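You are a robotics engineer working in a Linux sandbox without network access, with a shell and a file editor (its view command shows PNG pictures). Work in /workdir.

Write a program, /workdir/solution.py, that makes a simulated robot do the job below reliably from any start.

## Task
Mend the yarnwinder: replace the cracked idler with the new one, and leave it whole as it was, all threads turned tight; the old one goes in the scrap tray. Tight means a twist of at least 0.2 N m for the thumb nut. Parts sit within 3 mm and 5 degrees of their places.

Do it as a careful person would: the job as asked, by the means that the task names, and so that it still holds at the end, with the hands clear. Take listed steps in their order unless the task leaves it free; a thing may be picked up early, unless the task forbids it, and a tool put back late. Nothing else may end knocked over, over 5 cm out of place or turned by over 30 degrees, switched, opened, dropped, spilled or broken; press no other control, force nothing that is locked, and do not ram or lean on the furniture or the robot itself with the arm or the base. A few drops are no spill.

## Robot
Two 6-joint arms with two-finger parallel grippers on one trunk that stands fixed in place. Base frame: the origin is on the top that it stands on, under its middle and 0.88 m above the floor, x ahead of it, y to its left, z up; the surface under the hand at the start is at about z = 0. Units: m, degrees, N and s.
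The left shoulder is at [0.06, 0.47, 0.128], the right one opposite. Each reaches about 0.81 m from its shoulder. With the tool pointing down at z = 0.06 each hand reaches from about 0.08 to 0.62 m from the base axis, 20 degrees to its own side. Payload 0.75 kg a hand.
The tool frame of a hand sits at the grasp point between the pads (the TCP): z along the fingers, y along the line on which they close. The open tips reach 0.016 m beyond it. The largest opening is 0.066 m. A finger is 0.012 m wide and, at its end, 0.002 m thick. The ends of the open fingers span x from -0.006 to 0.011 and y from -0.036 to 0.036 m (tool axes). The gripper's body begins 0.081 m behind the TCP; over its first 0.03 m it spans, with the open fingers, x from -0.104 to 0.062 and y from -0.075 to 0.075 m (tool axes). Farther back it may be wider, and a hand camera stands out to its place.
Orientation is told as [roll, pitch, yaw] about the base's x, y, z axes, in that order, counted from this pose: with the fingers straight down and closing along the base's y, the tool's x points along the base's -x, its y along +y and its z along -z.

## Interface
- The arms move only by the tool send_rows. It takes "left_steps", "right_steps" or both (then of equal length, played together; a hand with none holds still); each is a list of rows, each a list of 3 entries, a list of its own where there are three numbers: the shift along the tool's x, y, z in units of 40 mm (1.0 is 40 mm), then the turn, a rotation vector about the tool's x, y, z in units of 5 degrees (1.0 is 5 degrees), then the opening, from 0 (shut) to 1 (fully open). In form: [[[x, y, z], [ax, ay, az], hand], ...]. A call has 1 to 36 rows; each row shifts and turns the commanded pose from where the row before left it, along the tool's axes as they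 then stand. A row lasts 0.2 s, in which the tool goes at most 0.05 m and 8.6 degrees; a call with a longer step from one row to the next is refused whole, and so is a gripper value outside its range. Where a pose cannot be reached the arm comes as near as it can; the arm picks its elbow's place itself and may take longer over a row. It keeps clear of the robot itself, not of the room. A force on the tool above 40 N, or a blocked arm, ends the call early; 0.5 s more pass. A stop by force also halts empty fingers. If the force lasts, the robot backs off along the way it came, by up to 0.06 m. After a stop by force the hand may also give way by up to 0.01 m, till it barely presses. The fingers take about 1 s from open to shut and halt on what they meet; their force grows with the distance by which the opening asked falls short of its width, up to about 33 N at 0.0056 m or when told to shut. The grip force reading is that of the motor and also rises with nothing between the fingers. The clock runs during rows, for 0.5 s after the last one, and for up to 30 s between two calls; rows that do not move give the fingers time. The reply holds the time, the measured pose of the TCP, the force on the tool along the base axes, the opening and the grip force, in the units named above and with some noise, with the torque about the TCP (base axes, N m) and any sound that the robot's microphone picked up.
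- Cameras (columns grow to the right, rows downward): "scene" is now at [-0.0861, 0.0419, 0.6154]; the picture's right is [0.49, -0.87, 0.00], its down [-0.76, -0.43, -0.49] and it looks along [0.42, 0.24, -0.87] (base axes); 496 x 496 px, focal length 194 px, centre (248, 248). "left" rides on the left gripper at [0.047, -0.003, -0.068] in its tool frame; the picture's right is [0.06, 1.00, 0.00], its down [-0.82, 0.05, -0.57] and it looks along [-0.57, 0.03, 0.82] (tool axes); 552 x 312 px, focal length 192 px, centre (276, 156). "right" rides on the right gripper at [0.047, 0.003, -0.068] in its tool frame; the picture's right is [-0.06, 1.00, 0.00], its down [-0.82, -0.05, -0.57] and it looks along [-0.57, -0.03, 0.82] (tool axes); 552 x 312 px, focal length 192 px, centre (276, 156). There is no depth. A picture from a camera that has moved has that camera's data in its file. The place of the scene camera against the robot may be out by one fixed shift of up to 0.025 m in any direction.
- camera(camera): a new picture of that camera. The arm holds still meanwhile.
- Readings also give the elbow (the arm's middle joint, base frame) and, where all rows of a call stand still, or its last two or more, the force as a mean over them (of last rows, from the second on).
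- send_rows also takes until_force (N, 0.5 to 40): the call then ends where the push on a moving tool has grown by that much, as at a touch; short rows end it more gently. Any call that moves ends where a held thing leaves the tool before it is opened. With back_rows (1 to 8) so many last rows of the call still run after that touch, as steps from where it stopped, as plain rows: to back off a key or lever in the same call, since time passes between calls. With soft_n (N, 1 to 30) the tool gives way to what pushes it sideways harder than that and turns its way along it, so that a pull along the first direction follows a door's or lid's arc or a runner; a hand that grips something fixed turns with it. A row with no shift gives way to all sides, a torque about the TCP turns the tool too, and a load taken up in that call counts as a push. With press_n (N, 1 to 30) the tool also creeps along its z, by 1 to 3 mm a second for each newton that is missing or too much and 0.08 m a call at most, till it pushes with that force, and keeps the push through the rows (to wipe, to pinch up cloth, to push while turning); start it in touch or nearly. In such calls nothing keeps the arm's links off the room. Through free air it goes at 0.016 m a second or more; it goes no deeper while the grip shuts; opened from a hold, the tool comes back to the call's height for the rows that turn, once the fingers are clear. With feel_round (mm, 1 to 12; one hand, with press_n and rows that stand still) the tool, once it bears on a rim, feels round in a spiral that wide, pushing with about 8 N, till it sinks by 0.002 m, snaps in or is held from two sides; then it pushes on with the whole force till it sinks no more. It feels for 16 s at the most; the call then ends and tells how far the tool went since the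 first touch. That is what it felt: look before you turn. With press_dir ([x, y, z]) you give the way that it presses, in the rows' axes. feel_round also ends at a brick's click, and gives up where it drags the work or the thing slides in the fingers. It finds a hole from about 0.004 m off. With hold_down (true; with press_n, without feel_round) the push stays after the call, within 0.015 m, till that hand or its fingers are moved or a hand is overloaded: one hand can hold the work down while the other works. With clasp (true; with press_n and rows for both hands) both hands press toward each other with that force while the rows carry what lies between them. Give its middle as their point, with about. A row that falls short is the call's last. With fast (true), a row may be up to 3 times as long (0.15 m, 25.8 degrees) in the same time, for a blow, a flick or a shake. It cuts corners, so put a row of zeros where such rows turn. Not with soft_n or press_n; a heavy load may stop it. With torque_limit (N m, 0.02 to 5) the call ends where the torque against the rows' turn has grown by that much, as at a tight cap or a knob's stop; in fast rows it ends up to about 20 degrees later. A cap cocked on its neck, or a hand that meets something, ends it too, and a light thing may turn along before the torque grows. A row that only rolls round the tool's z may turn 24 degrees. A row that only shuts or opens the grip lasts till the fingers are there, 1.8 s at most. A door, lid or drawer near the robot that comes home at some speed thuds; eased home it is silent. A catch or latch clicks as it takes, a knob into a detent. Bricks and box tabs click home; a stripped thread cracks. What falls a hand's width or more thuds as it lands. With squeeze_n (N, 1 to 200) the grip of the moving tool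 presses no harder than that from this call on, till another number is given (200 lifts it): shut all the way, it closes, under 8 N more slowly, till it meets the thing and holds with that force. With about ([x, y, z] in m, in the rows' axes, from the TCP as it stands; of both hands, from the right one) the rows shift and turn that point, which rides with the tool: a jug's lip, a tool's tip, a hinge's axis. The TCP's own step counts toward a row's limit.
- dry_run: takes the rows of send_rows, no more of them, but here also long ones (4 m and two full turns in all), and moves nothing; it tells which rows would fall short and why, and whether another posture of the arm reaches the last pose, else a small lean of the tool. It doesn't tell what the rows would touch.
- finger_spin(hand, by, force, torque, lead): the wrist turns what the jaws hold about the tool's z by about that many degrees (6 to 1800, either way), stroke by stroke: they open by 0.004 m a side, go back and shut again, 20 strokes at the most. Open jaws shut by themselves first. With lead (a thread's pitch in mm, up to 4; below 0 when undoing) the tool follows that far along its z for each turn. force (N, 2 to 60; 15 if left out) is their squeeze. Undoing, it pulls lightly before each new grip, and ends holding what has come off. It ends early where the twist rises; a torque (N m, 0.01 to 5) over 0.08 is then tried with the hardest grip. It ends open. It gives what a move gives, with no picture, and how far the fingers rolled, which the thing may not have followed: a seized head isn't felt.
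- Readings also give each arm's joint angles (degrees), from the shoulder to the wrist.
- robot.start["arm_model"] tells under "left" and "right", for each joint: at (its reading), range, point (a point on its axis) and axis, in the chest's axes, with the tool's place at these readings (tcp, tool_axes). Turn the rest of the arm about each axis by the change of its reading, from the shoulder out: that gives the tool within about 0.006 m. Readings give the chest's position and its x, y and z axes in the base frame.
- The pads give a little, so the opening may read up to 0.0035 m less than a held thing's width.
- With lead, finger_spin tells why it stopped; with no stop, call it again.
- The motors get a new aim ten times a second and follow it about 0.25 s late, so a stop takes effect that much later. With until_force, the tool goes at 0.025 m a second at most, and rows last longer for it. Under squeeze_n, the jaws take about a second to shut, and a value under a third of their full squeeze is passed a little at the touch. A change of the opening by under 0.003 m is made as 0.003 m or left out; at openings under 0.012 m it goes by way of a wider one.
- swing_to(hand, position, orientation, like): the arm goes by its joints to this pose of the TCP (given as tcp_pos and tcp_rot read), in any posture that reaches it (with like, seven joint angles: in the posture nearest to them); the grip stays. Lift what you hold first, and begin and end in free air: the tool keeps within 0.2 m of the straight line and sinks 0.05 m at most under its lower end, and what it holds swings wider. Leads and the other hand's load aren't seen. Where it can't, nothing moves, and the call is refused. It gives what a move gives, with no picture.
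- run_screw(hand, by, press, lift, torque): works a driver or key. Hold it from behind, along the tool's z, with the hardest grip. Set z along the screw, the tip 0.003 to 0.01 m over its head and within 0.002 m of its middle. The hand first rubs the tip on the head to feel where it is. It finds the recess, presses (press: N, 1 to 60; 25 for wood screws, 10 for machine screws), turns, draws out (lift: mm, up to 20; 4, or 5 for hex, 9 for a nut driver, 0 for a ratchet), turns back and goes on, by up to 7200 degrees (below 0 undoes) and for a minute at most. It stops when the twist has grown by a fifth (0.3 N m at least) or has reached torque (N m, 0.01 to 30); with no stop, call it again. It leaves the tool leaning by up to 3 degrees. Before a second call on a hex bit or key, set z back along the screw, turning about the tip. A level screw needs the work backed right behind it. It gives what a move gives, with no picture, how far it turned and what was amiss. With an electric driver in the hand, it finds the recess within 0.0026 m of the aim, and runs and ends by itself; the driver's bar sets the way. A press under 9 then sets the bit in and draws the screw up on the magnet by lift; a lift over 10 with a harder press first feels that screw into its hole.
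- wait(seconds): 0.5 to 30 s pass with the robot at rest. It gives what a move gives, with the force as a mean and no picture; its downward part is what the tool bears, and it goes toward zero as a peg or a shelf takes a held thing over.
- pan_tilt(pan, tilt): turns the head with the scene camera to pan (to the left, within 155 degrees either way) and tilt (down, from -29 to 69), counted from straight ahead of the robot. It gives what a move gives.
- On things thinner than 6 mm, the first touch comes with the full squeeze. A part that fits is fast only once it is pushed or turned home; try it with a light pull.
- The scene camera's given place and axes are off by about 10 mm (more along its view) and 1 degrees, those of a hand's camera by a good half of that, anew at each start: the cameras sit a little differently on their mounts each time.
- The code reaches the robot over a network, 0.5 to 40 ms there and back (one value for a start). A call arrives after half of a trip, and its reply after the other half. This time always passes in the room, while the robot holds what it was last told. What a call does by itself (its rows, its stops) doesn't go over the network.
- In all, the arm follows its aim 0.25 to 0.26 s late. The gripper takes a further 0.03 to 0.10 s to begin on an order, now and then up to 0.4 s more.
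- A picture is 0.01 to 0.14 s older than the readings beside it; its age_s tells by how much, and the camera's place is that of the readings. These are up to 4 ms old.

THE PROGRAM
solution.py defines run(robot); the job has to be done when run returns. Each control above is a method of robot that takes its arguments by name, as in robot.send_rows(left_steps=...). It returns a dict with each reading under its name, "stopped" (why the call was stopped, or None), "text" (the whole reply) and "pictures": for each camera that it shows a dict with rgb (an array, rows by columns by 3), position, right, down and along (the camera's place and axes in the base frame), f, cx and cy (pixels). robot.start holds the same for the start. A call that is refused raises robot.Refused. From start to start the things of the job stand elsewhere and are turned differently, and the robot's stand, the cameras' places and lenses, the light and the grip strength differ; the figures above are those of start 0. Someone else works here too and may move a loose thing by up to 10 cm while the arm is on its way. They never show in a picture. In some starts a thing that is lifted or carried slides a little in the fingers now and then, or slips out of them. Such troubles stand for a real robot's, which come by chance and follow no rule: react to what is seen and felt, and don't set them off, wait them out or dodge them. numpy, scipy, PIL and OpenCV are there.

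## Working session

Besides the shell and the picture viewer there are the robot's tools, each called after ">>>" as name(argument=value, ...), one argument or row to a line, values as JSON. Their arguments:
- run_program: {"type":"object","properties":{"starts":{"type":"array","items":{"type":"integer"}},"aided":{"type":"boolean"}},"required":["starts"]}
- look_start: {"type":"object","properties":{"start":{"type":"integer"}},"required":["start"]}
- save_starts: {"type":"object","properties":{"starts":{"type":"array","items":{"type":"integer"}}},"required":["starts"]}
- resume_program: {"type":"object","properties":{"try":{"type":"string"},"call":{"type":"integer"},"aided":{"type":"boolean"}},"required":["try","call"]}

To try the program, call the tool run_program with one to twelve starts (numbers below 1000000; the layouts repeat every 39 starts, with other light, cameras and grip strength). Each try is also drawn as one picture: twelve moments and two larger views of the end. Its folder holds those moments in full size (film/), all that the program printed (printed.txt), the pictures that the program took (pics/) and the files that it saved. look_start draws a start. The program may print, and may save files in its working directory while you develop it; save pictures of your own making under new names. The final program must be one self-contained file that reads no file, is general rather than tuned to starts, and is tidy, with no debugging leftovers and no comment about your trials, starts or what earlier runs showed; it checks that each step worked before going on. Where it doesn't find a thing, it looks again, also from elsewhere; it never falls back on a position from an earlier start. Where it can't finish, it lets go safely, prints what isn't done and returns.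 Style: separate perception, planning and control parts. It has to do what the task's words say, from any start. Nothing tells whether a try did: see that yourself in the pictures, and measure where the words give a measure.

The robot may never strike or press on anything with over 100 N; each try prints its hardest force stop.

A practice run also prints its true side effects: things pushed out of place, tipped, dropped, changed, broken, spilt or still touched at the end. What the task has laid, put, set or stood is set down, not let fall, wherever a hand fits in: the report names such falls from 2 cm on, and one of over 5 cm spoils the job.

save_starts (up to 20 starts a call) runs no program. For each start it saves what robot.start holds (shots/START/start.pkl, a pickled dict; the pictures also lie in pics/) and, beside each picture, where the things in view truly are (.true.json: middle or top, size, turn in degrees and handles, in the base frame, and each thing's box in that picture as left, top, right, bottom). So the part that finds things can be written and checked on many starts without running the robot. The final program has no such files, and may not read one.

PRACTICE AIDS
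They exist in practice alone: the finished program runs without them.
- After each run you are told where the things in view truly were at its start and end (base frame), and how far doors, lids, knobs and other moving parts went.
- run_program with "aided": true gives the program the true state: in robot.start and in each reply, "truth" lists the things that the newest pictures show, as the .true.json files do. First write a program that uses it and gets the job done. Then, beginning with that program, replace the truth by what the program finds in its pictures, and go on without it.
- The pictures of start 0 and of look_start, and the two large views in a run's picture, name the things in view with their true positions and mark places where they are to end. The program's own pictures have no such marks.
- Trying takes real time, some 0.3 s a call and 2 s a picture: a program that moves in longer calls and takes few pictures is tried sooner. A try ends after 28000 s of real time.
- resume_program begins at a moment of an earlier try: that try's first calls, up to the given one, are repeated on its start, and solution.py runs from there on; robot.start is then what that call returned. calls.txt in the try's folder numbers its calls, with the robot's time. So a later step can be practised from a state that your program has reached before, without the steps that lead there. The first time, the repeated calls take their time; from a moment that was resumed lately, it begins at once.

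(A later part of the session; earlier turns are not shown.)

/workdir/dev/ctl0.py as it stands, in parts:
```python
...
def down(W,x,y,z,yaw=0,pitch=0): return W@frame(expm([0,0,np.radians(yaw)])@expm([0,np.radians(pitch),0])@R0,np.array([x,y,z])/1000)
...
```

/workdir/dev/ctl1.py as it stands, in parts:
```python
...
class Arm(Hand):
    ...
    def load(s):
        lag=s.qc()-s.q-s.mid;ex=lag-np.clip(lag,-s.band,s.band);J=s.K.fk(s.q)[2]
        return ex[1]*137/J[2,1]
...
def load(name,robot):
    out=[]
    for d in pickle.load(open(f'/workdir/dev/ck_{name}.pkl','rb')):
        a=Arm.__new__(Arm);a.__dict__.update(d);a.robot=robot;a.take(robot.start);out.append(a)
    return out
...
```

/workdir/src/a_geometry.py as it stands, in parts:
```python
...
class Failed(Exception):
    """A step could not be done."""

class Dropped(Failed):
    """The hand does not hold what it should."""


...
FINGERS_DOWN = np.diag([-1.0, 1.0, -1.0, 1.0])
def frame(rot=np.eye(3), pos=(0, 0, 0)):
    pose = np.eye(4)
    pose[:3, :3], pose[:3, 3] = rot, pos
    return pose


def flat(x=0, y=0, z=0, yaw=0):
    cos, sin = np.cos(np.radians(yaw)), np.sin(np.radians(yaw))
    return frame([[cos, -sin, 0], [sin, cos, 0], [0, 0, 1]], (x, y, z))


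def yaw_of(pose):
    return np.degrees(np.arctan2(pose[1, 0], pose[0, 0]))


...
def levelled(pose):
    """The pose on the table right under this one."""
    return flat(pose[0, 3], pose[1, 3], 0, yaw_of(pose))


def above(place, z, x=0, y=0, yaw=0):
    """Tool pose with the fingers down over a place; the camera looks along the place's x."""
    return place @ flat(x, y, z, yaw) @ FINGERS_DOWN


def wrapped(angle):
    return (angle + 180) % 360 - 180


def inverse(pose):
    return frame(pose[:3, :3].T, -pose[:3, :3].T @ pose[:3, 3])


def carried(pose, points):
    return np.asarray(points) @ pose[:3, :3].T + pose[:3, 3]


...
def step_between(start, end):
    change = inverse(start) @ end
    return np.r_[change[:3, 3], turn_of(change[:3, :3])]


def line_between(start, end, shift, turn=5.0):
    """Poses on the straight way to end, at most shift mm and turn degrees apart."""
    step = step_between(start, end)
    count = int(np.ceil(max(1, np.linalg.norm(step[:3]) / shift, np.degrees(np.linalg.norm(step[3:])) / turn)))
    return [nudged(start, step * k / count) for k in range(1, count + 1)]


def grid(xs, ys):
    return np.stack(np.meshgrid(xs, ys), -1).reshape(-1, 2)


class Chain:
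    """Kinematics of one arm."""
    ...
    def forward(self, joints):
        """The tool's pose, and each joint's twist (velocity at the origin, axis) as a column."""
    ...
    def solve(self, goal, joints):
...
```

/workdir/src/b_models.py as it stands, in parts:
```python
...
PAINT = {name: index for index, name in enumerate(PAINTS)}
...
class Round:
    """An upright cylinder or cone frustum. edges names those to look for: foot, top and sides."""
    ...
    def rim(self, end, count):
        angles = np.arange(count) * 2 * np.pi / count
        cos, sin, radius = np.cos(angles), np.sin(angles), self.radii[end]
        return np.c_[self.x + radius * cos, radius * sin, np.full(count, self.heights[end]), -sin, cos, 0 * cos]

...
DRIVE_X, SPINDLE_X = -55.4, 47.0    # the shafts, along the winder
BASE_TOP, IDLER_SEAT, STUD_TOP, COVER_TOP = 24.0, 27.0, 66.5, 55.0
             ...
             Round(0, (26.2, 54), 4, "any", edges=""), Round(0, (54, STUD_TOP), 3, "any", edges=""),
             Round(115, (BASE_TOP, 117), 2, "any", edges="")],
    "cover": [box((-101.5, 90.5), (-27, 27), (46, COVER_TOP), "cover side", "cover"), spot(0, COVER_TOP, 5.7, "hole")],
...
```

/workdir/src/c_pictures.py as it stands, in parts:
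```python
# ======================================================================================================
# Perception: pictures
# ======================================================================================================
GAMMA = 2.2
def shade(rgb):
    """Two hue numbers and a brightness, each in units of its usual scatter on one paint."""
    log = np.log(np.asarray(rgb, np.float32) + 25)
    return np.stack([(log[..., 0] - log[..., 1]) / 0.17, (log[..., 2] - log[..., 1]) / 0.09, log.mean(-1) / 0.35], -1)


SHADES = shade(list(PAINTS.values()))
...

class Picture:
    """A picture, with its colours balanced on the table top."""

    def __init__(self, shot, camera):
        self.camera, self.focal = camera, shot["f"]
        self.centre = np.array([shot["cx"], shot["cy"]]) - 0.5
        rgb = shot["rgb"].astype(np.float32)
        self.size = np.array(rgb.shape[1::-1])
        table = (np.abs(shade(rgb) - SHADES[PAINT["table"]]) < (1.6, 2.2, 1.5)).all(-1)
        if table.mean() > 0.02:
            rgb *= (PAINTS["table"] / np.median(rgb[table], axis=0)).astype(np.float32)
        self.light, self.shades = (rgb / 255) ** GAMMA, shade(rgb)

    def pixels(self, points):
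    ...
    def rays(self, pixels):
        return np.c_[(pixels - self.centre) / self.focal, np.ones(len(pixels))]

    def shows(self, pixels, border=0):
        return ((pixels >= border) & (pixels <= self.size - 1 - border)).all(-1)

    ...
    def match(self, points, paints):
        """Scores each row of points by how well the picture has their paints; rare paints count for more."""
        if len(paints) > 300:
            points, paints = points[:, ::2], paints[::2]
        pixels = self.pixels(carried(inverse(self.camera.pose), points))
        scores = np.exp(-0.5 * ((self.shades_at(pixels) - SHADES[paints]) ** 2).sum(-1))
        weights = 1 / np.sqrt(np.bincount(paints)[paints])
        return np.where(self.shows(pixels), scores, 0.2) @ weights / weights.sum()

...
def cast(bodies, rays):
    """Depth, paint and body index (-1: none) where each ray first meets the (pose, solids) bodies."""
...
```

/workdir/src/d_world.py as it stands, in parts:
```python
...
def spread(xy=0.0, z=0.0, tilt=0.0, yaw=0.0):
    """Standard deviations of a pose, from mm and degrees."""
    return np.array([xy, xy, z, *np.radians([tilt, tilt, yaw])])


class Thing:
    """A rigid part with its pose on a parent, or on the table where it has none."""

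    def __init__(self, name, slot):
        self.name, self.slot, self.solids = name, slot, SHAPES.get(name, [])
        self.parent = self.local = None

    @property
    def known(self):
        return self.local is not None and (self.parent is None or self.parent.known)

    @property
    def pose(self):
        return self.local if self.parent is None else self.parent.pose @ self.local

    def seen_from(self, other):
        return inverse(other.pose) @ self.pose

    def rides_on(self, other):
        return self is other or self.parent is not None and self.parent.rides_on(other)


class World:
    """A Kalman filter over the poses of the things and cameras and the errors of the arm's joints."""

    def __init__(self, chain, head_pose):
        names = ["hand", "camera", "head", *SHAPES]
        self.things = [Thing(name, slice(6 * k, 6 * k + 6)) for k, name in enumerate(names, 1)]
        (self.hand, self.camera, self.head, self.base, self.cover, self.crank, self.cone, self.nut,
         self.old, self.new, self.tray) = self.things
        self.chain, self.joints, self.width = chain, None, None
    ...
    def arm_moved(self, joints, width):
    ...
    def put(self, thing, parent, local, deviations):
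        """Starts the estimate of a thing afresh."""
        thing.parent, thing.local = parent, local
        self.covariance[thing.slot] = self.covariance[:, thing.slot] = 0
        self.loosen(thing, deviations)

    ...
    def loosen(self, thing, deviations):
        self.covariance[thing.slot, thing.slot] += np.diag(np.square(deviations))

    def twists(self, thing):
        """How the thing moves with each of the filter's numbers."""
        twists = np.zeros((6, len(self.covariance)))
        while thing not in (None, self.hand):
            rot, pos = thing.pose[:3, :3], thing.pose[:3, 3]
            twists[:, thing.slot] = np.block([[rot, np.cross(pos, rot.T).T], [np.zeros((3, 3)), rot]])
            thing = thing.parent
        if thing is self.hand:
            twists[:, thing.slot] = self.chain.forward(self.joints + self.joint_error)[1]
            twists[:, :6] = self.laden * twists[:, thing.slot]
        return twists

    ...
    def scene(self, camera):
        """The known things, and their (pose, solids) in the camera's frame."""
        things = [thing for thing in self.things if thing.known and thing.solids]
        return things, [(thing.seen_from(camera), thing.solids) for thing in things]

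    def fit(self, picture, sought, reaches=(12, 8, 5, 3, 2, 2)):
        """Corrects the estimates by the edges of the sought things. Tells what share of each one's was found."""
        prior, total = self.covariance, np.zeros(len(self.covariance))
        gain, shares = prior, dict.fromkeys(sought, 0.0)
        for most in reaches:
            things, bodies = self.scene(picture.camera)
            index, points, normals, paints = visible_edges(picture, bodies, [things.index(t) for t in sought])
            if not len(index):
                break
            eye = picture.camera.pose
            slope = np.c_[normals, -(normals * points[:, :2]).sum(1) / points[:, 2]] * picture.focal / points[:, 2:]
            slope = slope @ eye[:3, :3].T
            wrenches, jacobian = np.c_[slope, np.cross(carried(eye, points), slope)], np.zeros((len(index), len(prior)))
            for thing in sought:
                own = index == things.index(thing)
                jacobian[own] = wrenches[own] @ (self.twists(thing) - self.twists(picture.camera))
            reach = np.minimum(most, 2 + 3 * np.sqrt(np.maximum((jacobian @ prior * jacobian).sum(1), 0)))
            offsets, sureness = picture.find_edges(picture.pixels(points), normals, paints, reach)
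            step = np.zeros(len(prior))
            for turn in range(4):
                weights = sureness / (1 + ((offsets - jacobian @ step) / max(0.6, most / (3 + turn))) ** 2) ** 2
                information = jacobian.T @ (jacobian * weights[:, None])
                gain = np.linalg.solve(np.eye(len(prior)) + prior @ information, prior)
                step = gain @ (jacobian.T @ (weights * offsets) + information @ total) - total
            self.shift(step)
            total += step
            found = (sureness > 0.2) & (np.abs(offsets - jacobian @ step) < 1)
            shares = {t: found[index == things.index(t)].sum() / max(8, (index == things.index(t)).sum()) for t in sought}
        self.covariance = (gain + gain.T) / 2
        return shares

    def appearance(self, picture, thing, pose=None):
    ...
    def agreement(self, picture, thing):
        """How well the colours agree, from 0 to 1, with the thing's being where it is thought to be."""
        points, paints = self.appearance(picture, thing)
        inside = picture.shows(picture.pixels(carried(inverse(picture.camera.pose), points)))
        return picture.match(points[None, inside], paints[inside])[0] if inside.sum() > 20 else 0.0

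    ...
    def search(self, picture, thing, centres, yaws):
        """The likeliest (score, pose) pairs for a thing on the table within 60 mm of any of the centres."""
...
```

```bash
cd /workdir; cp -r src /tmp/src_old; python3 - <<'E'
p='src/a_geometry.py';s=open(p).read()
s=s.replace('''class Dropped(Failed):
    """The hand does not hold what it should."""
''','''class Upset(Failed):
    """Something is not as expected, and the step has to begin anew."""


class Dropped(Failed):
    """The hand does not hold what it should."""
''')
s=s.replace('''def wrapped(angle):''','''def place_under(tool):
    return levelled(tool @ FINGERS_DOWN)


def wrapped(angle):''')
open(p,'w').write(s)

p='src/b_models.py';s=open(p).read()
s=s.replace('''Round(115, (BASE_TOP, 117), 2, "any", edges="")],''','''Round(115, (BASE_TOP, 100), 2, "any", edges=""), Round(115, (100, 117), 8, "any", edges="")],''')
open(p,'w').write(s)

p='src/c_pictures.py';s=open(p).read()
s=s.replace('''        table = (np.abs(shade(rgb) - SHADES[PAINT["table"]]) < (1.6, 2.2, 1.5)).all(-1)
''','''        table = bare(shade(rgb))
''')
s=s.replace('''class Picture:''','''def bare(shades):
    """Where the shades are those of the table top."""
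    return (np.abs(shades - SHADES[PAINT["table"]]) < (1.6, 2.2, 1.5)).all(-1)


class Picture:''')
s=s.replace('''        self.light, self.shades = (rgb / 255) ** GAMMA, shade(rgb)
''','''        self.light, self.shades = (rgb / 255) ** GAMMA, shade(rgb)      # shades are NaN where the hand hides the view
''')
s=s.replace('''np.where(self.shows(pixels), scores, 0.2)''','''np.where(self.shows(pixels) & ~np.isnan(scores), scores, 0.2)''')
open(p,'w').write(s)

p='src/d_world.py';s=open(p).read()
s=s.replace('''        self.parent = self.local = None
''','''        self.parent = self.local = None
        self.edges_found = self.edges_sought = 0        # in the latest fit
''')
s=s.replace('''class World:''','''def share(things):
    """What share of the things' edges the latest fit found."""
    return sum(thing.edges_found for thing in things) / max(12, sum(thing.edges_sought for thing in things))


class World:''')
s=s.replace('''    @property
    def laden(self):
        return self.cover.parent is self.hand
''','''    @property
    def held(self):
        return next((thing for thing in self.things if thing.parent is self.hand and thing is not self.camera), None)

    @property
    def laden(self):
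        return self.held is self.cover
''')
s=s.replace('''    def twists(self, thing):''','''    def parts(self, thing):
        return [other for other in self.things if other.rides_on(thing)]

    def save(self):
        return [thing.local for thing in self.things], self.bias.copy(), self.sag.copy(), self.covariance.copy()

    def restore(self, saved):
        poses, self.bias, self.sag, self.covariance = saved
        for thing, local in zip(self.things, poses):
            thing.local = local

    def twists(self, thing):''')
s=s.replace('''    def fit(self, picture, sought, reaches=(12, 8, 5, 3, 2, 2)):
        """Corrects the estimates by the edges of the sought things. Tells what share of each one's was found."""
        prior, total = self.covariance, np.zeros(len(self.covariance))
        gain, shares = prior, dict.fromkeys(sought, 0.0)
''','''    def depths(self, picture):
        """For each pixel the depth of the nearest known thing, and whether that is the hand or its load."""
        things, bodies = self.scene(picture.camera)
        columns, rows = [np.arange(1, end, 3) for end in picture.size]
        depth, _, index = cast(bodies, picture.rays(grid(columns, rows)))
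        own = np.array([thing.rides_on(self.hand) for thing in things] + [False])[index]
        depth, own = [cv2.resize(part.reshape(len(rows), -1).astype(np.float32), tuple(picture.size.tolist()),
                                 interpolation=cv2.INTER_NEAREST) for part in (depth, own)]
        return cv2.erode(depth, np.ones((7, 7))), cv2.dilate(own, np.ones((7, 7))) > 0

    def fit(self, picture, sought, reaches=(12, 8, 5, 3, 2, 2)):
        """Corrects the estimates by the edges of the sought things."""
        gain = prior = self.covariance
        total = np.zeros(len(prior))
        for thing in sought:
            thing.edges_found = thing.edges_sought = 0
''')
s=s.replace('''            shares = {t: found[index == things.index(t)].sum() / max(8, (index == things.index(t)).sum()) for t in sought}
        self.covariance = (gain + gain.T) / 2
        return shares
''','''            for thing in sought:
                own = index == things.index(thing)
                thing.edges_found, thing.edges_sought = found[own].sum(), own.sum()
        self.covariance = (gain + gain.T) / 2
''')
open(p,'w').write(s)
E
git init -q . 2>/dev/null; mv src/f_arm.py src/g_arm.py
cat > src/e_lookout.py <<'E'
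class Table:
    """A map of how high unknown things on the table can be, from the space that the pictures show to be empty."""

    STEP, ORIGIN, SIZE = 5, np.array([-100, -300]), np.array([160, 210])
    LEVELS = (240, 200, 160, 130, 100, 80, 60, 45, 30, 15, 0)

    def __init__(self):
        self.cells = self.ORIGIN + self.STEP * grid(*map(np.arange, self.SIZE))
        self.heights = np.full(len(self.cells), float(self.LEVELS[0]))

    def note(self, picture, depths):
        clear = np.where(bare(picture.shades), np.inf, np.where(np.isinf(depths), 0, depths + 25))
        clear[np.isnan(picture.shades[..., 0])] = 0
        for z in self.LEVELS:
            points = carried(inverse(picture.camera.pose), np.c_[self.cells, np.full(len(self.cells), z)])
            pixels = picture.pixels(points)
            seen = np.flatnonzero(picture.shows(pixels) & (points[:, 2] > 20))
            columns, rows = pixels[seen].round().astype(int).T
            empty = seen[points[seen, 2] < clear[rows, columns]]
            self.heights[empty] = np.minimum(self.heights[empty], z)

    def block(self, place, radius, height):
        near = np.linalg.norm(self.cells - place[:2, 3], axis=1) < radius
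        self.heights[near] = np.maximum(self.heights[near], height)

    def image(self):
        heights = self.heights.reshape(self.SIZE[::-1]).astype(np.float32)
        return cv2.morphologyEx(heights, cv2.MORPH_OPEN, np.ones((3, 3)))


class Lookout:
    """Takes the pictures and keeps the world true to them."""

    TILES = grid(np.arange(120, 481, 120), np.arange(-60, 541, 120))
    STANDING = spread(8, 0.1, 0.05, 5)      # of a thing just found on the table

    def __init__(self, robot, world):
        self.robot, self.world, self.table = robot, world, Table()

    def begin(self):
        """Finds the hand camera's place by the fingers, and makes a first guess at each thing by the scene camera."""
        world, shots = self.world, self.robot.start["pictures"]
        world.fit(Picture(shots["left"], world.camera), [world.hand], (25, 16, 12, 8, 5, 3, 2, 2))
        world.put(world.cover, world.base, flat(), spread(0.3, 0.1, 0.1, 0.3))
        world.put(world.crank, world.cover, flat(DRIVE_X), spread(0.4, 0.2, 0.5, 10))
        world.put(world.cone, world.cover, flat(SPINDLE_X), spread(0.4, 0.2, 0.5))
        world.put(world.nut, world.base, flat(z=COVER_TOP), spread(0.1, 0.2))
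        world.put(world.old, world.base, flat(z=IDLER_SEAT), spread(0.1))
        picture = Picture(shots["scene"], world.head)
        for thing in (world.base, world.tray, world.new):
            world.put(thing, None, flat(), self.STANDING)
            thing.local = world.search(picture, thing, self.TILES, np.arange(0, thing.period, 15))[0][1]

    def picture(self):
        """A new picture from the hand, in which a held thing is measured at once."""
        world = self.world
        picture = Picture(self.robot.camera(camera="left")["pictures"]["left"], world.camera)
        if world.held:
            self.measure_load(picture)
        picture.shades[world.depths(picture)[1]] = np.nan
        return picture

    def measure_load(self, picture):
        world, held = self.world, self.world.held
        for slack, reaches in ((0.4, (6, 4, 3, 2, 2)), (6, (30, 22, 16, 12, 8, 5, 3, 2, 2))):
            saved = world.save()
            world.loosen(held, spread(slack, slack, slack, slack * (held.period > 1)))
            world.fit(picture, world.parts(held), reaches)
            if share([held]) > 0.6:
                return
            world.restore(saved)

    def confirm(self, picture, thing, slack):
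        """Corrects the estimate of a thing, if the picture shows it about where it is thought to be."""
        world, saved = self.world, self.world.save()
        world.loosen(thing, spread(slack, yaw=slack / 2 * (thing.period > 1)))
        world.fit(picture, world.parts(thing) + [world.hand] * (world.held is None))
        if share(world.parts(thing)) > 0.55 and world.agreement(picture, thing) > 0.42:
            self.table.note(picture, world.depths(picture)[0])
            return True
        world.restore(saved)
        return False

    def find(self, thing, anywhere):
        """Looks for a thing where it was, then near there, then, if so told, all over the table."""
        world, picture = self.world, self.picture()
        if self.confirm(picture, thing, 5):
            return True
        near, turns = thing.pose[:2, 3] + grid((-55, 55), (-55, 55)), np.arange(0, thing.period, 15)
        searches = [(near, yaw_of(thing.pose) + turns[:3] - 15), (near, turns)] + [(self.TILES, turns)] * anywhere
        for centres, yaws in searches:
            for _, pose in world.search(picture, thing, centres, yaws)[:2]:
                saved = world.save()
                world.put(thing, None, pose, self.STANDING)
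                if self.confirm(picture, thing, 0):
                    return True
                world.restore(saved)
        return False


E
cat > src/f_planner.py <<'E'
# ======================================================================================================
# Planning
# ======================================================================================================

def gripper_boxes(width):
    """Corners of boxes round the gripper, in the frame of the place under its TCP."""
    half = width / 2
    boxes = [((-20, 20), (-75, 75), 75), ((-65, -30), (-25, 25), 62), ((0, 104), (-40, 40), 95)]
    for side in (-1, 1):
        boxes += [(xs, (side * half, side * (half + thick)), z)
                  for xs, thick, z in (((-10, 10), 9, -17), ((-16, 21), 21, 0), ((-28, 27), 28, 28))]
    return [np.array(list(itertools.product(xs, ys, [z]))) for xs, ys, z in boxes]


def plan_view(solids, origin, size, sign):
    """A raster of the solids' tops (sign 1) or undersides (sign -1); infinite where there is none."""
    image = np.full(size[::-1], -np.inf, np.float32)
    for corners in sorted(solids, key=lambda corners: (sign * corners[:, 2]).max()):
        outline = cv2.convexHull(((corners[:, :2] - origin) / Table.STEP).round().astype(np.int32))
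        cv2.fillConvexPoly(image, outline, float((sign * corners[:, 2]).max()))
    return sign * image


class Planner:
    """Chooses places and ways for the hand. A stand is a row of x, y and yaw."""

    TURN_LIMIT = 125        # of the hand against the arm
    HEADROOM = 14

    def __init__(self, world, table):
        self.world, self.table, self.shoulder = world, table, world.chain.points[0, :2]

    def bearing(self, xy):
        off = np.asarray(xy) - self.shoulder
        return np.degrees(np.arctan2(off[..., 1], off[..., 0]))

    def turn(self, place):
        return wrapped(yaw_of(place) - self.bearing(place[:2, 3]))

    def heights(self, without=None):
        world = self.world
        solids = [carried(thing.pose, solid.corners) for thing in world.things if thing.known
                  and not thing.rides_on(world.hand) and not thing.rides_on(without) for solid in thing.solids]
        return np.maximum(self.table.image(), plan_view(solids, Table.ORIGIN, Table.SIZE, 1))

    def underside(self, width):
        world, solids = self.world, gripper_boxes(width)
        for thing in world.parts(world.held):
            solids += [carried(FINGERS_DOWN @ thing.seen_from(world.hand), solid.corners) for solid in thing.solids]
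        image = plan_view(solids, np.array([-150, -150]), (61, 61), -1)
        rows, columns = np.nonzero(np.isfinite(image))
        return np.c_[Table.STEP * columns - 150, Table.STEP * rows - 150, image[rows, columns]]

    def floors(self, stands, width, margins, without=None):
        """For each margin and stand, the TCP's height at which the hand or its load would come that near a thing."""
        heights, points = self.heights(without), self.underside(width)
        spots = (stands[:, :1] + 1j * stands[:, 1:2]
                 + np.exp(1j * np.radians(stands[:, 2:])) * (points[:, 0] + 1j * points[:, 1]))
        cells = ((np.stack([spots.real, spots.imag], -1) - Table.ORIGIN) / Table.STEP).round().astype(int)
        columns, rows = np.moveaxis(np.clip(cells, 0, Table.SIZE - 1), -1, 0)
        discs = [cv2.getStructuringElement(cv2.MORPH_ELLIPSE, (2 * (margin // Table.STEP) + 1,) * 2) for margin in margins]
        return np.array([(cv2.dilate(heights, disc)[rows, columns] - points[:, 2]).max(1) for disc in discs])

    def room(self, stands, z, without=None):
        """How far, up to 35 mm, the open hand and its load keep from other things with the TCP at this height."""
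        return 5 * (self.floors(stands, FULL_OPENING, range(5, 36, 5), without) <= z + 4).sum(0)

    def route(self, goal):
        """Tool poses that lead to the goal, as low as is safe: a leg up, a leg across and a leg down."""
        start = self.world.hand.pose
        ends = np.array([[*tool[:3, 3], self.turn(place_under(tool))] for tool in (start, goal)])
        count = int(max(np.linalg.norm(ends[1, :2] - ends[0, :2]) / 15, abs(ends[1, 3] - ends[0, 3]) / 4)) + 2
        x, y, z, turn = np.linspace(*ends, count).T
        stands = np.c_[x, y, turn + self.bearing(np.c_[x, y])]
        z = np.maximum(z, self.floors(stands, self.world.width, [15])[0] + self.HEADROOM)
        z = np.minimum(np.maximum.accumulate(z), np.maximum.accumulate(z[::-1])[::-1])
        way = [above(flat(x, y, 0, yaw), height) for (x, y, yaw), height in zip(stands, z)]
        across = [pose for here, there in zip(way, way[1:]) for pose in line_between(here, there, 22)]
        return line_between(start, way[0], 12), across, line_between(way[-1], goal, 12)

    def stands_at(self, centres):
        """Stands over the centres, with the hand turned every way that the arm allows."""
        turns = np.arange(-105, 106, 15)
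        return np.c_[np.repeat(centres, len(turns), 0), (self.bearing(centres)[:, None] + turns).ravel()]

    def swing_needed(self, stands):
        now = self.turn(place_under(self.world.hand.pose))
        return np.abs(wrapped(stands[:, 2] - self.bearing(stands[:, :2])) - now)

    def grasp_yaw(self, thing, z):
        """The yaw at which the hand has most room round a thing that it may take any way round."""
        stands = self.stands_at(thing.pose[None, :2, 3])
        return stands[np.argmax(self.room(stands, z, thing) - self.swing_needed(stands) / 20), 2]

    def free_spot(self, z):
        """A place on the bare table for the held thing, handy to the winder but clear of its tall parts."""
        world, centres = self.world, grid(np.arange(100, 421, 15), np.arange(-100, 451, 15))
        x, y, _ = carried(inverse(world.base.pose), np.c_[centres, np.zeros(len(centres))]).T
        reach = np.linalg.norm(centres - self.shoulder, axis=1)
        fit = (np.hypot(np.maximum(np.abs(x) - 120, 0), y) > 115) & (reach > 200) & (reach < 520)
        stands = self.stands_at(centres[fit])
        room = self.room(stands, z)
        if room.max() < 10:
            raise Failed("there is no free spot on the table")
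        way = np.linalg.norm(stands[:, :2] - world.hand.pose[:2, 3], axis=1)
        x, y, yaw = stands[np.argmax(room - way / 15 - self.swing_needed(stands) / 20)]
        return flat(x, y, 0, yaw)

    def stance(self):
        """How the works can stand on the tray, in its frame: the drive shaft in a corner, both wheels on the rim."""
        world = self.world
        options = [flat(yaw=half) @ flat(-36, -23.5 * side, -1.5, 20.5 * side) @ flat(-DRIVE_X)
                   for half in (0, 180) for side in (-1, 1)]
        options = [option for option in options if abs(self.turn(world.tray.pose @ option)) < self.TURN_LIMIT]
        tools = [world.tray.pose @ option @ inverse(world.cover.local) for option in options]
        stands = np.array([[*tool[:2, 3], yaw_of(place_under(tool))] for tool in tools])
        tall = [carried(world.tray.pose @ option, [(DRIVE_X - 50, 0, 0), (DRIVE_X, 0, 0), (SPINDLE_X, 0, 0)])
                for option in options]
        apart = np.linalg.norm(np.array(tall) - world.new.pose[:3, 3], axis=-1).min(1)
        return options[np.argmax(self.room(stands, tools[0][2, 3], world.tray) + np.minimum(apart, 130) / 3
                                 - self.swing_needed(stands) / 20)]

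    def lookouts(self, thing):
        """High tool poses from which to seek a thing: first round where it was, then over the rest of the table."""
        x, y = np.clip(thing.pose[:2, 3], (150, -20), (360, 400))
        centres = [(x, y, 0), (x, y, 70), (x, y, -70), (200, 120, -30), (250, 330, 0), (250, 330, -80)]
        return [above(flat(x, y, 0, self.bearing((x, y)) + turn), 240, -50) for x, y, turn in centres]


E
cat > src/g_arm.py <<'E'
# ======================================================================================================
# Control: the arm
# ======================================================================================================

def pose_read(reply, side):
    rot = Rotation.from_euler("xyz", reply[side + "_tcp_rot"], degrees=True).as_matrix()
    return frame(rot, 1000 * np.array(reply[side + "_tcp_pos"])) @ FINGERS_DOWN


def camera_pose(shot):
    rot = Rotation.from_matrix(np.transpose([shot["right"], shot["down"], shot["along"]])).as_matrix()
    return frame(rot, 1000 * np.array(shot["position"]))


class Arm:
    """The left arm. Its soft joints trail their aim, by friction either way, by the load and by a learnt droop."""

    FRICTION = np.radians([0.13, 0.95, 0.55, 0.12, 0.25, 0.1])
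    STIFFNESS = 137e3       # N mm / rad

    def __init__(self, robot, world):
        self.robot, self.world, self.chain = robot, world, world.chain
        self.droop, self.opening, self.load = np.zeros(6), 1.0, 0.0
        self.read(robot.start)
        self.aim = self.chain.pose(self.joints)

    @property
    def pose(self):
        return self.world.hand.pose

    @property
    def lag(self):
        return self.chain.solve(self.aim, self.joints) - self.joints

    def read(self, reply):
        self.joints = self.chain.solve(pose_read(reply, "left"), np.radians(reply["left_joint angles"])[Chain.JOINTS])
        self.width, self.twist = 1000 * reply["left_width"], reply["left_torque"][2]
        self.world.arm_moved(self.joints, self.width)
        if reply["stopped"]:
            self.aim = self.chain.pose(self.joints)
        if self.world.held and self.width < self.world.held.grip.width - 10:
            raise Dropped(f"the {self.world.held.name} slipped out of the fingers")
        if reply["stopped"]:
            raise Upset("the arm was stopped: " + reply["stopped"])

    def joints_for(self, goal, near):
        return self.chain.solve(goal, near + self.world.joint_error) - self.world.joint_error

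    def give(self, joints):
        """How far the joints rest from their aim, friction aside."""
        tool, twists = self.chain.forward(joints)
        return self.droop + self.load / self.STIFFNESS * twists.T @ (0, 0, 1, tool[1, 3], -tool[0, 3], 0)

    def send(self, aims, openings=None):
        """Plays commanded poses, one a row."""
        rows = list(zip(aims, openings or [self.opening] * len(aims)))
        for first in range(0, len(rows), 36):
            steps = []
            for aim, self.opening in rows[first:first + 36]:
                step, self.aim = step_between(self.aim, aim), aim
                steps.append([(step[:3] / 40).tolist(), (np.degrees(step[3:]) / 5).tolist(), float(self.opening)])
            self.read(self.robot.send_rows(left_steps=steps))

    def swing(self, goal):
        joints = self.joints_for(goal, self.joints)
        self.aim = self.chain.pose(joints + self.give(joints))
        self.read(self.robot.swing_to(
            hand="left", position=(self.aim[:3, 3] / 1000).tolist(), like=np.insert(np.degrees(joints), 2, 0).tolist(),
            orientation=Rotation.from_matrix((self.aim @ FINGERS_DOWN)[:3, :3]).as_euler("xyz", degrees=True).tolist()))

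    def follow(self, poses, free=True):
        """Leads the tool through the poses, aiming each joint past its place by its friction."""
        joints, sense, run, aims = self.joints, np.zeros(6), np.zeros(6), []
        for pose in poses:
            change = self.joints_for(pose, joints) - joints
            turning = np.where(np.abs(change) > np.radians(0.05) / len(poses), np.sign(change), sense)
            joints, sense, run = joints + change, turning, np.where(turning == sense, run, 0) + np.abs(change)
            aim = self.chain.pose(joints + self.give(joints) + sense * self.FRICTION)
            aims += line_between(aims[-1] if aims else self.aim, aim, 45, 8)
        self.send(aims)
        if free:
            surplus = self.lag - self.give(self.joints) - sense * self.FRICTION
            self.droop += (run > np.radians(0.25)) * np.clip(surplus, -0.008, 0.008) * (0.2, 0.6, 0.6, 0.2, 0.2, 0.2)

    def move(self, goal, pace=15, free=True):
        self.follow(line_between(self.pose, goal, pace), free)

    def miss(self, goal):
        return step_between(goal, self.pose)

    def settle(self, goal, within=0.7):
        for _ in range(5):
            miss = self.miss(goal)
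            if np.linalg.norm(miss[:2]) < within and abs(miss[2]) < 1.5 and np.abs(miss[3:]).max() < np.radians(0.6):
                break
            self.move(goal)

    def relax(self):
        """Takes back the push on whatever the tool touches."""
        self.send(line_between(self.aim, self.chain.pose(self.joints + self.give(self.joints)), 45, 8))

    def grip(self, opening):
        self.send([self.aim] * 4, [opening] * 4)

    def roll(self, centre, angles, openings=None):
        """Turns the wrist alone, to each of the angles from the aim centre; positive is clockwise from above."""
        self.send([centre @ flat(yaw=angle) for angle in angles], openings)


E
grep -n "Rz\|def Rz" dev/*.py runs/026_start0/solution.py | head; cat runs/026_start0/solution.py; cat runs/023_start0/solution.py
```

```text
runs/026_start0/solution.py:12:    Rz=lambda d:nudge(B,np.radians([0,0,0,0,0,d]))
runs/026_start0/solution.py:15:        if k==0: a.send([Rz(0),Rz(-20)],[.54]*2)
runs/026_start0/solution.py:16:        a.send([Rz(d) for d in [-20,-20,-20,-20,-20,0,20,20,20,20,0,-20]*3],([0]*8+[.54]*4)*3);turned+=120
runs/026_start0/solution.py:20:        a.send([Rz(-20)]*4,[0]*4);out=[];stop=False
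runs/026_start0/solution.py:22:            r=a.send([Rz(d)]);out.append((a.lagd()[5],r['left_torque'][2]))
runs/026_start0/solution.py:27:        a.send([Rz(x) for x in (20,20,0,-20)],[.54]*4)
runs/026_start0/solution.py:29:        d+=1;r=a.send([Rz(d)]*3);print(d,a.lagd()[5],r['left_torque'][2],end=' ');show('')
import sys; sys.path.insert(0,'/workdir/dev')
from ctl1 import *
@wrap
def run(robot):
    a,=load('h',robot);a.mid=np.radians([0,-1.25,-.25,0,-.05,0])
    def state():
        t=things(robot);B=tpose(t['yarnwinder base'],-10.5);f=app(inv(B),t['thumb nut']['centre'])*1000
        return t,B,f
    def show(tag):
        t,B,f=state();print(tag,f.round(),t['thumb nut']['yaw'],'B',(B[:2,3]*1000).round(),t['yarnwinder base']['yaw'],'z',(a.pose()[2,3]*1000+0).round(1));return f[2]
    T0=a.pose();a.grip(.54,1);turned=0
    Rz=lambda d:nudge(B,np.radians([0,0,0,0,0,d]))
    for k in range(15):
        T=T0.copy();T[2,3]-=turned/360*.00125;B=a.fk(a.ik(T,a.q)+a.mid)
        if k==0: a.send([Rz(0),Rz(-20)],[.54]*2)
        a.send([Rz(d) for d in [-20,-20,-20,-20,-20,0,20,20,20,20,0,-20]*3],([0]*8+[.54]*4)*3);turned+=120
        if k%3==0 or k==14: show(turned)
    save('i',a);print('calls',len(robot.log)-1)
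    for k in range(22):
        a.send([Rz(-20)]*4,[0]*4);out=[];stop=False
        for d in range(-15,21,5):
            r=a.send([Rz(d)]);out.append((a.lagd()[5],r['left_torque'][2]))
            if out[-1][0]>1.5: stop=True;break
        turned+=d+20
        if stop or k%4==0: print(*[f'{x:.2f}/{y:.2f}' for x,y in out]);show(turned)
        if stop: break
        a.send([Rz(x) for x in (20,20,0,-20)],[.54]*4)
    for i in range(6):
        d+=1;r=a.send([Rz(d)]*3);print(d,a.lagd()[5],r['left_torque'][2],end=' ');show('')
        if a.lagd()[5]>3: break
    a.send([a.fk(a.q+a.mid)]*2);a.grip(.6,2);a.move(a.pose()@frame(p=(0,0,-.06)));show('end')
import sys; sys.path.insert(0,'/workdir/dev')
from ctl1 import *
@wrap
def run(robot):
    a,b=load('d',robot);W=W0@flat(-.001,0);a.w=0;T=a.pose();T[2,3]+=.03;a.swing(T)
    g=-14;corr=np.zeros(3);rng=np.random.default_rng(1)
    def state():
        t=things(robot);B=tpose(t['yarnwinder base'],-10.5);f=lambda n:app(inv(B),t[n]['centre'])*1000
        return t,B,f
    def show(tag):
        t,B,f=state();print(tag,'cov',(f('wheel cover')+(5.5,0,-50.5)).round(),t['wheel cover']['tilt'],'dr',(f('drive wheel')+(55.5,0,-43)).round(),t['drive wheel']['yaw'],t['drive wheel']['tilt'],'sp',(f('spindle wheel')-(47,0,43)).round(),t['spindle wheel']['yaw'],t['spindle wheel']['tilt'],'B',(B[:2,3]*1000).round(),t['yarnwinder base']['yaw'])
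        return f('drive wheel')[2]-43,f('spindle wheel')[2]-43
    a.move(down(W,g,0,150));dz=0
    for trial in range(10):
        t,W,f=state();off=np.r_[rng.uniform(-1.3,1.3,2),rng.uniform(-.5,.5)]
        P=lambda lift,yaw=0,x=0,y=0:down(W@flat(x/1000,y/1000,0,np.radians(yaw+corr[2])),g+corr[0],corr[1],61+dz+lift)
        for k in range(3 if trial==0 else 1):
            a.move(P(26),v=.01);a.settle(P(26));t,W,f=state();e=a.err(P(26))
            d,s=f('drive wheel'),f('spindle wheel');corr[:2]-=(d[:2]+s[:2]+(8.5,0))/2-(W[:2,:2].T@e[:2]);corr[2]-=np.degrees((s[1]-d[1])/102.5);dz-=f('wheel cover')[2]-50.5-26-e[2]
        O=lambda lift,yaw=0,x=0:P(lift,off[2]+yaw,off[0]+x,off[1])
        a.move(O(23));a.settle(O(23));a.move(O(18),v=.002);a.settle(O(18));a.move(O(13),v=.002,learn=False)
        z=show(f'{trial} {off.round(1)}')
        if max(z)>14.5:
            a.path([O(13,amp*np.sin(ph),0) for amp in (7,6,5,4,3,2) for ph in np.arange(1,7)*np.pi/3]);z=show('    wig')
        a.move(O(26),v=.003,learn=False)
    save('f',a)
```

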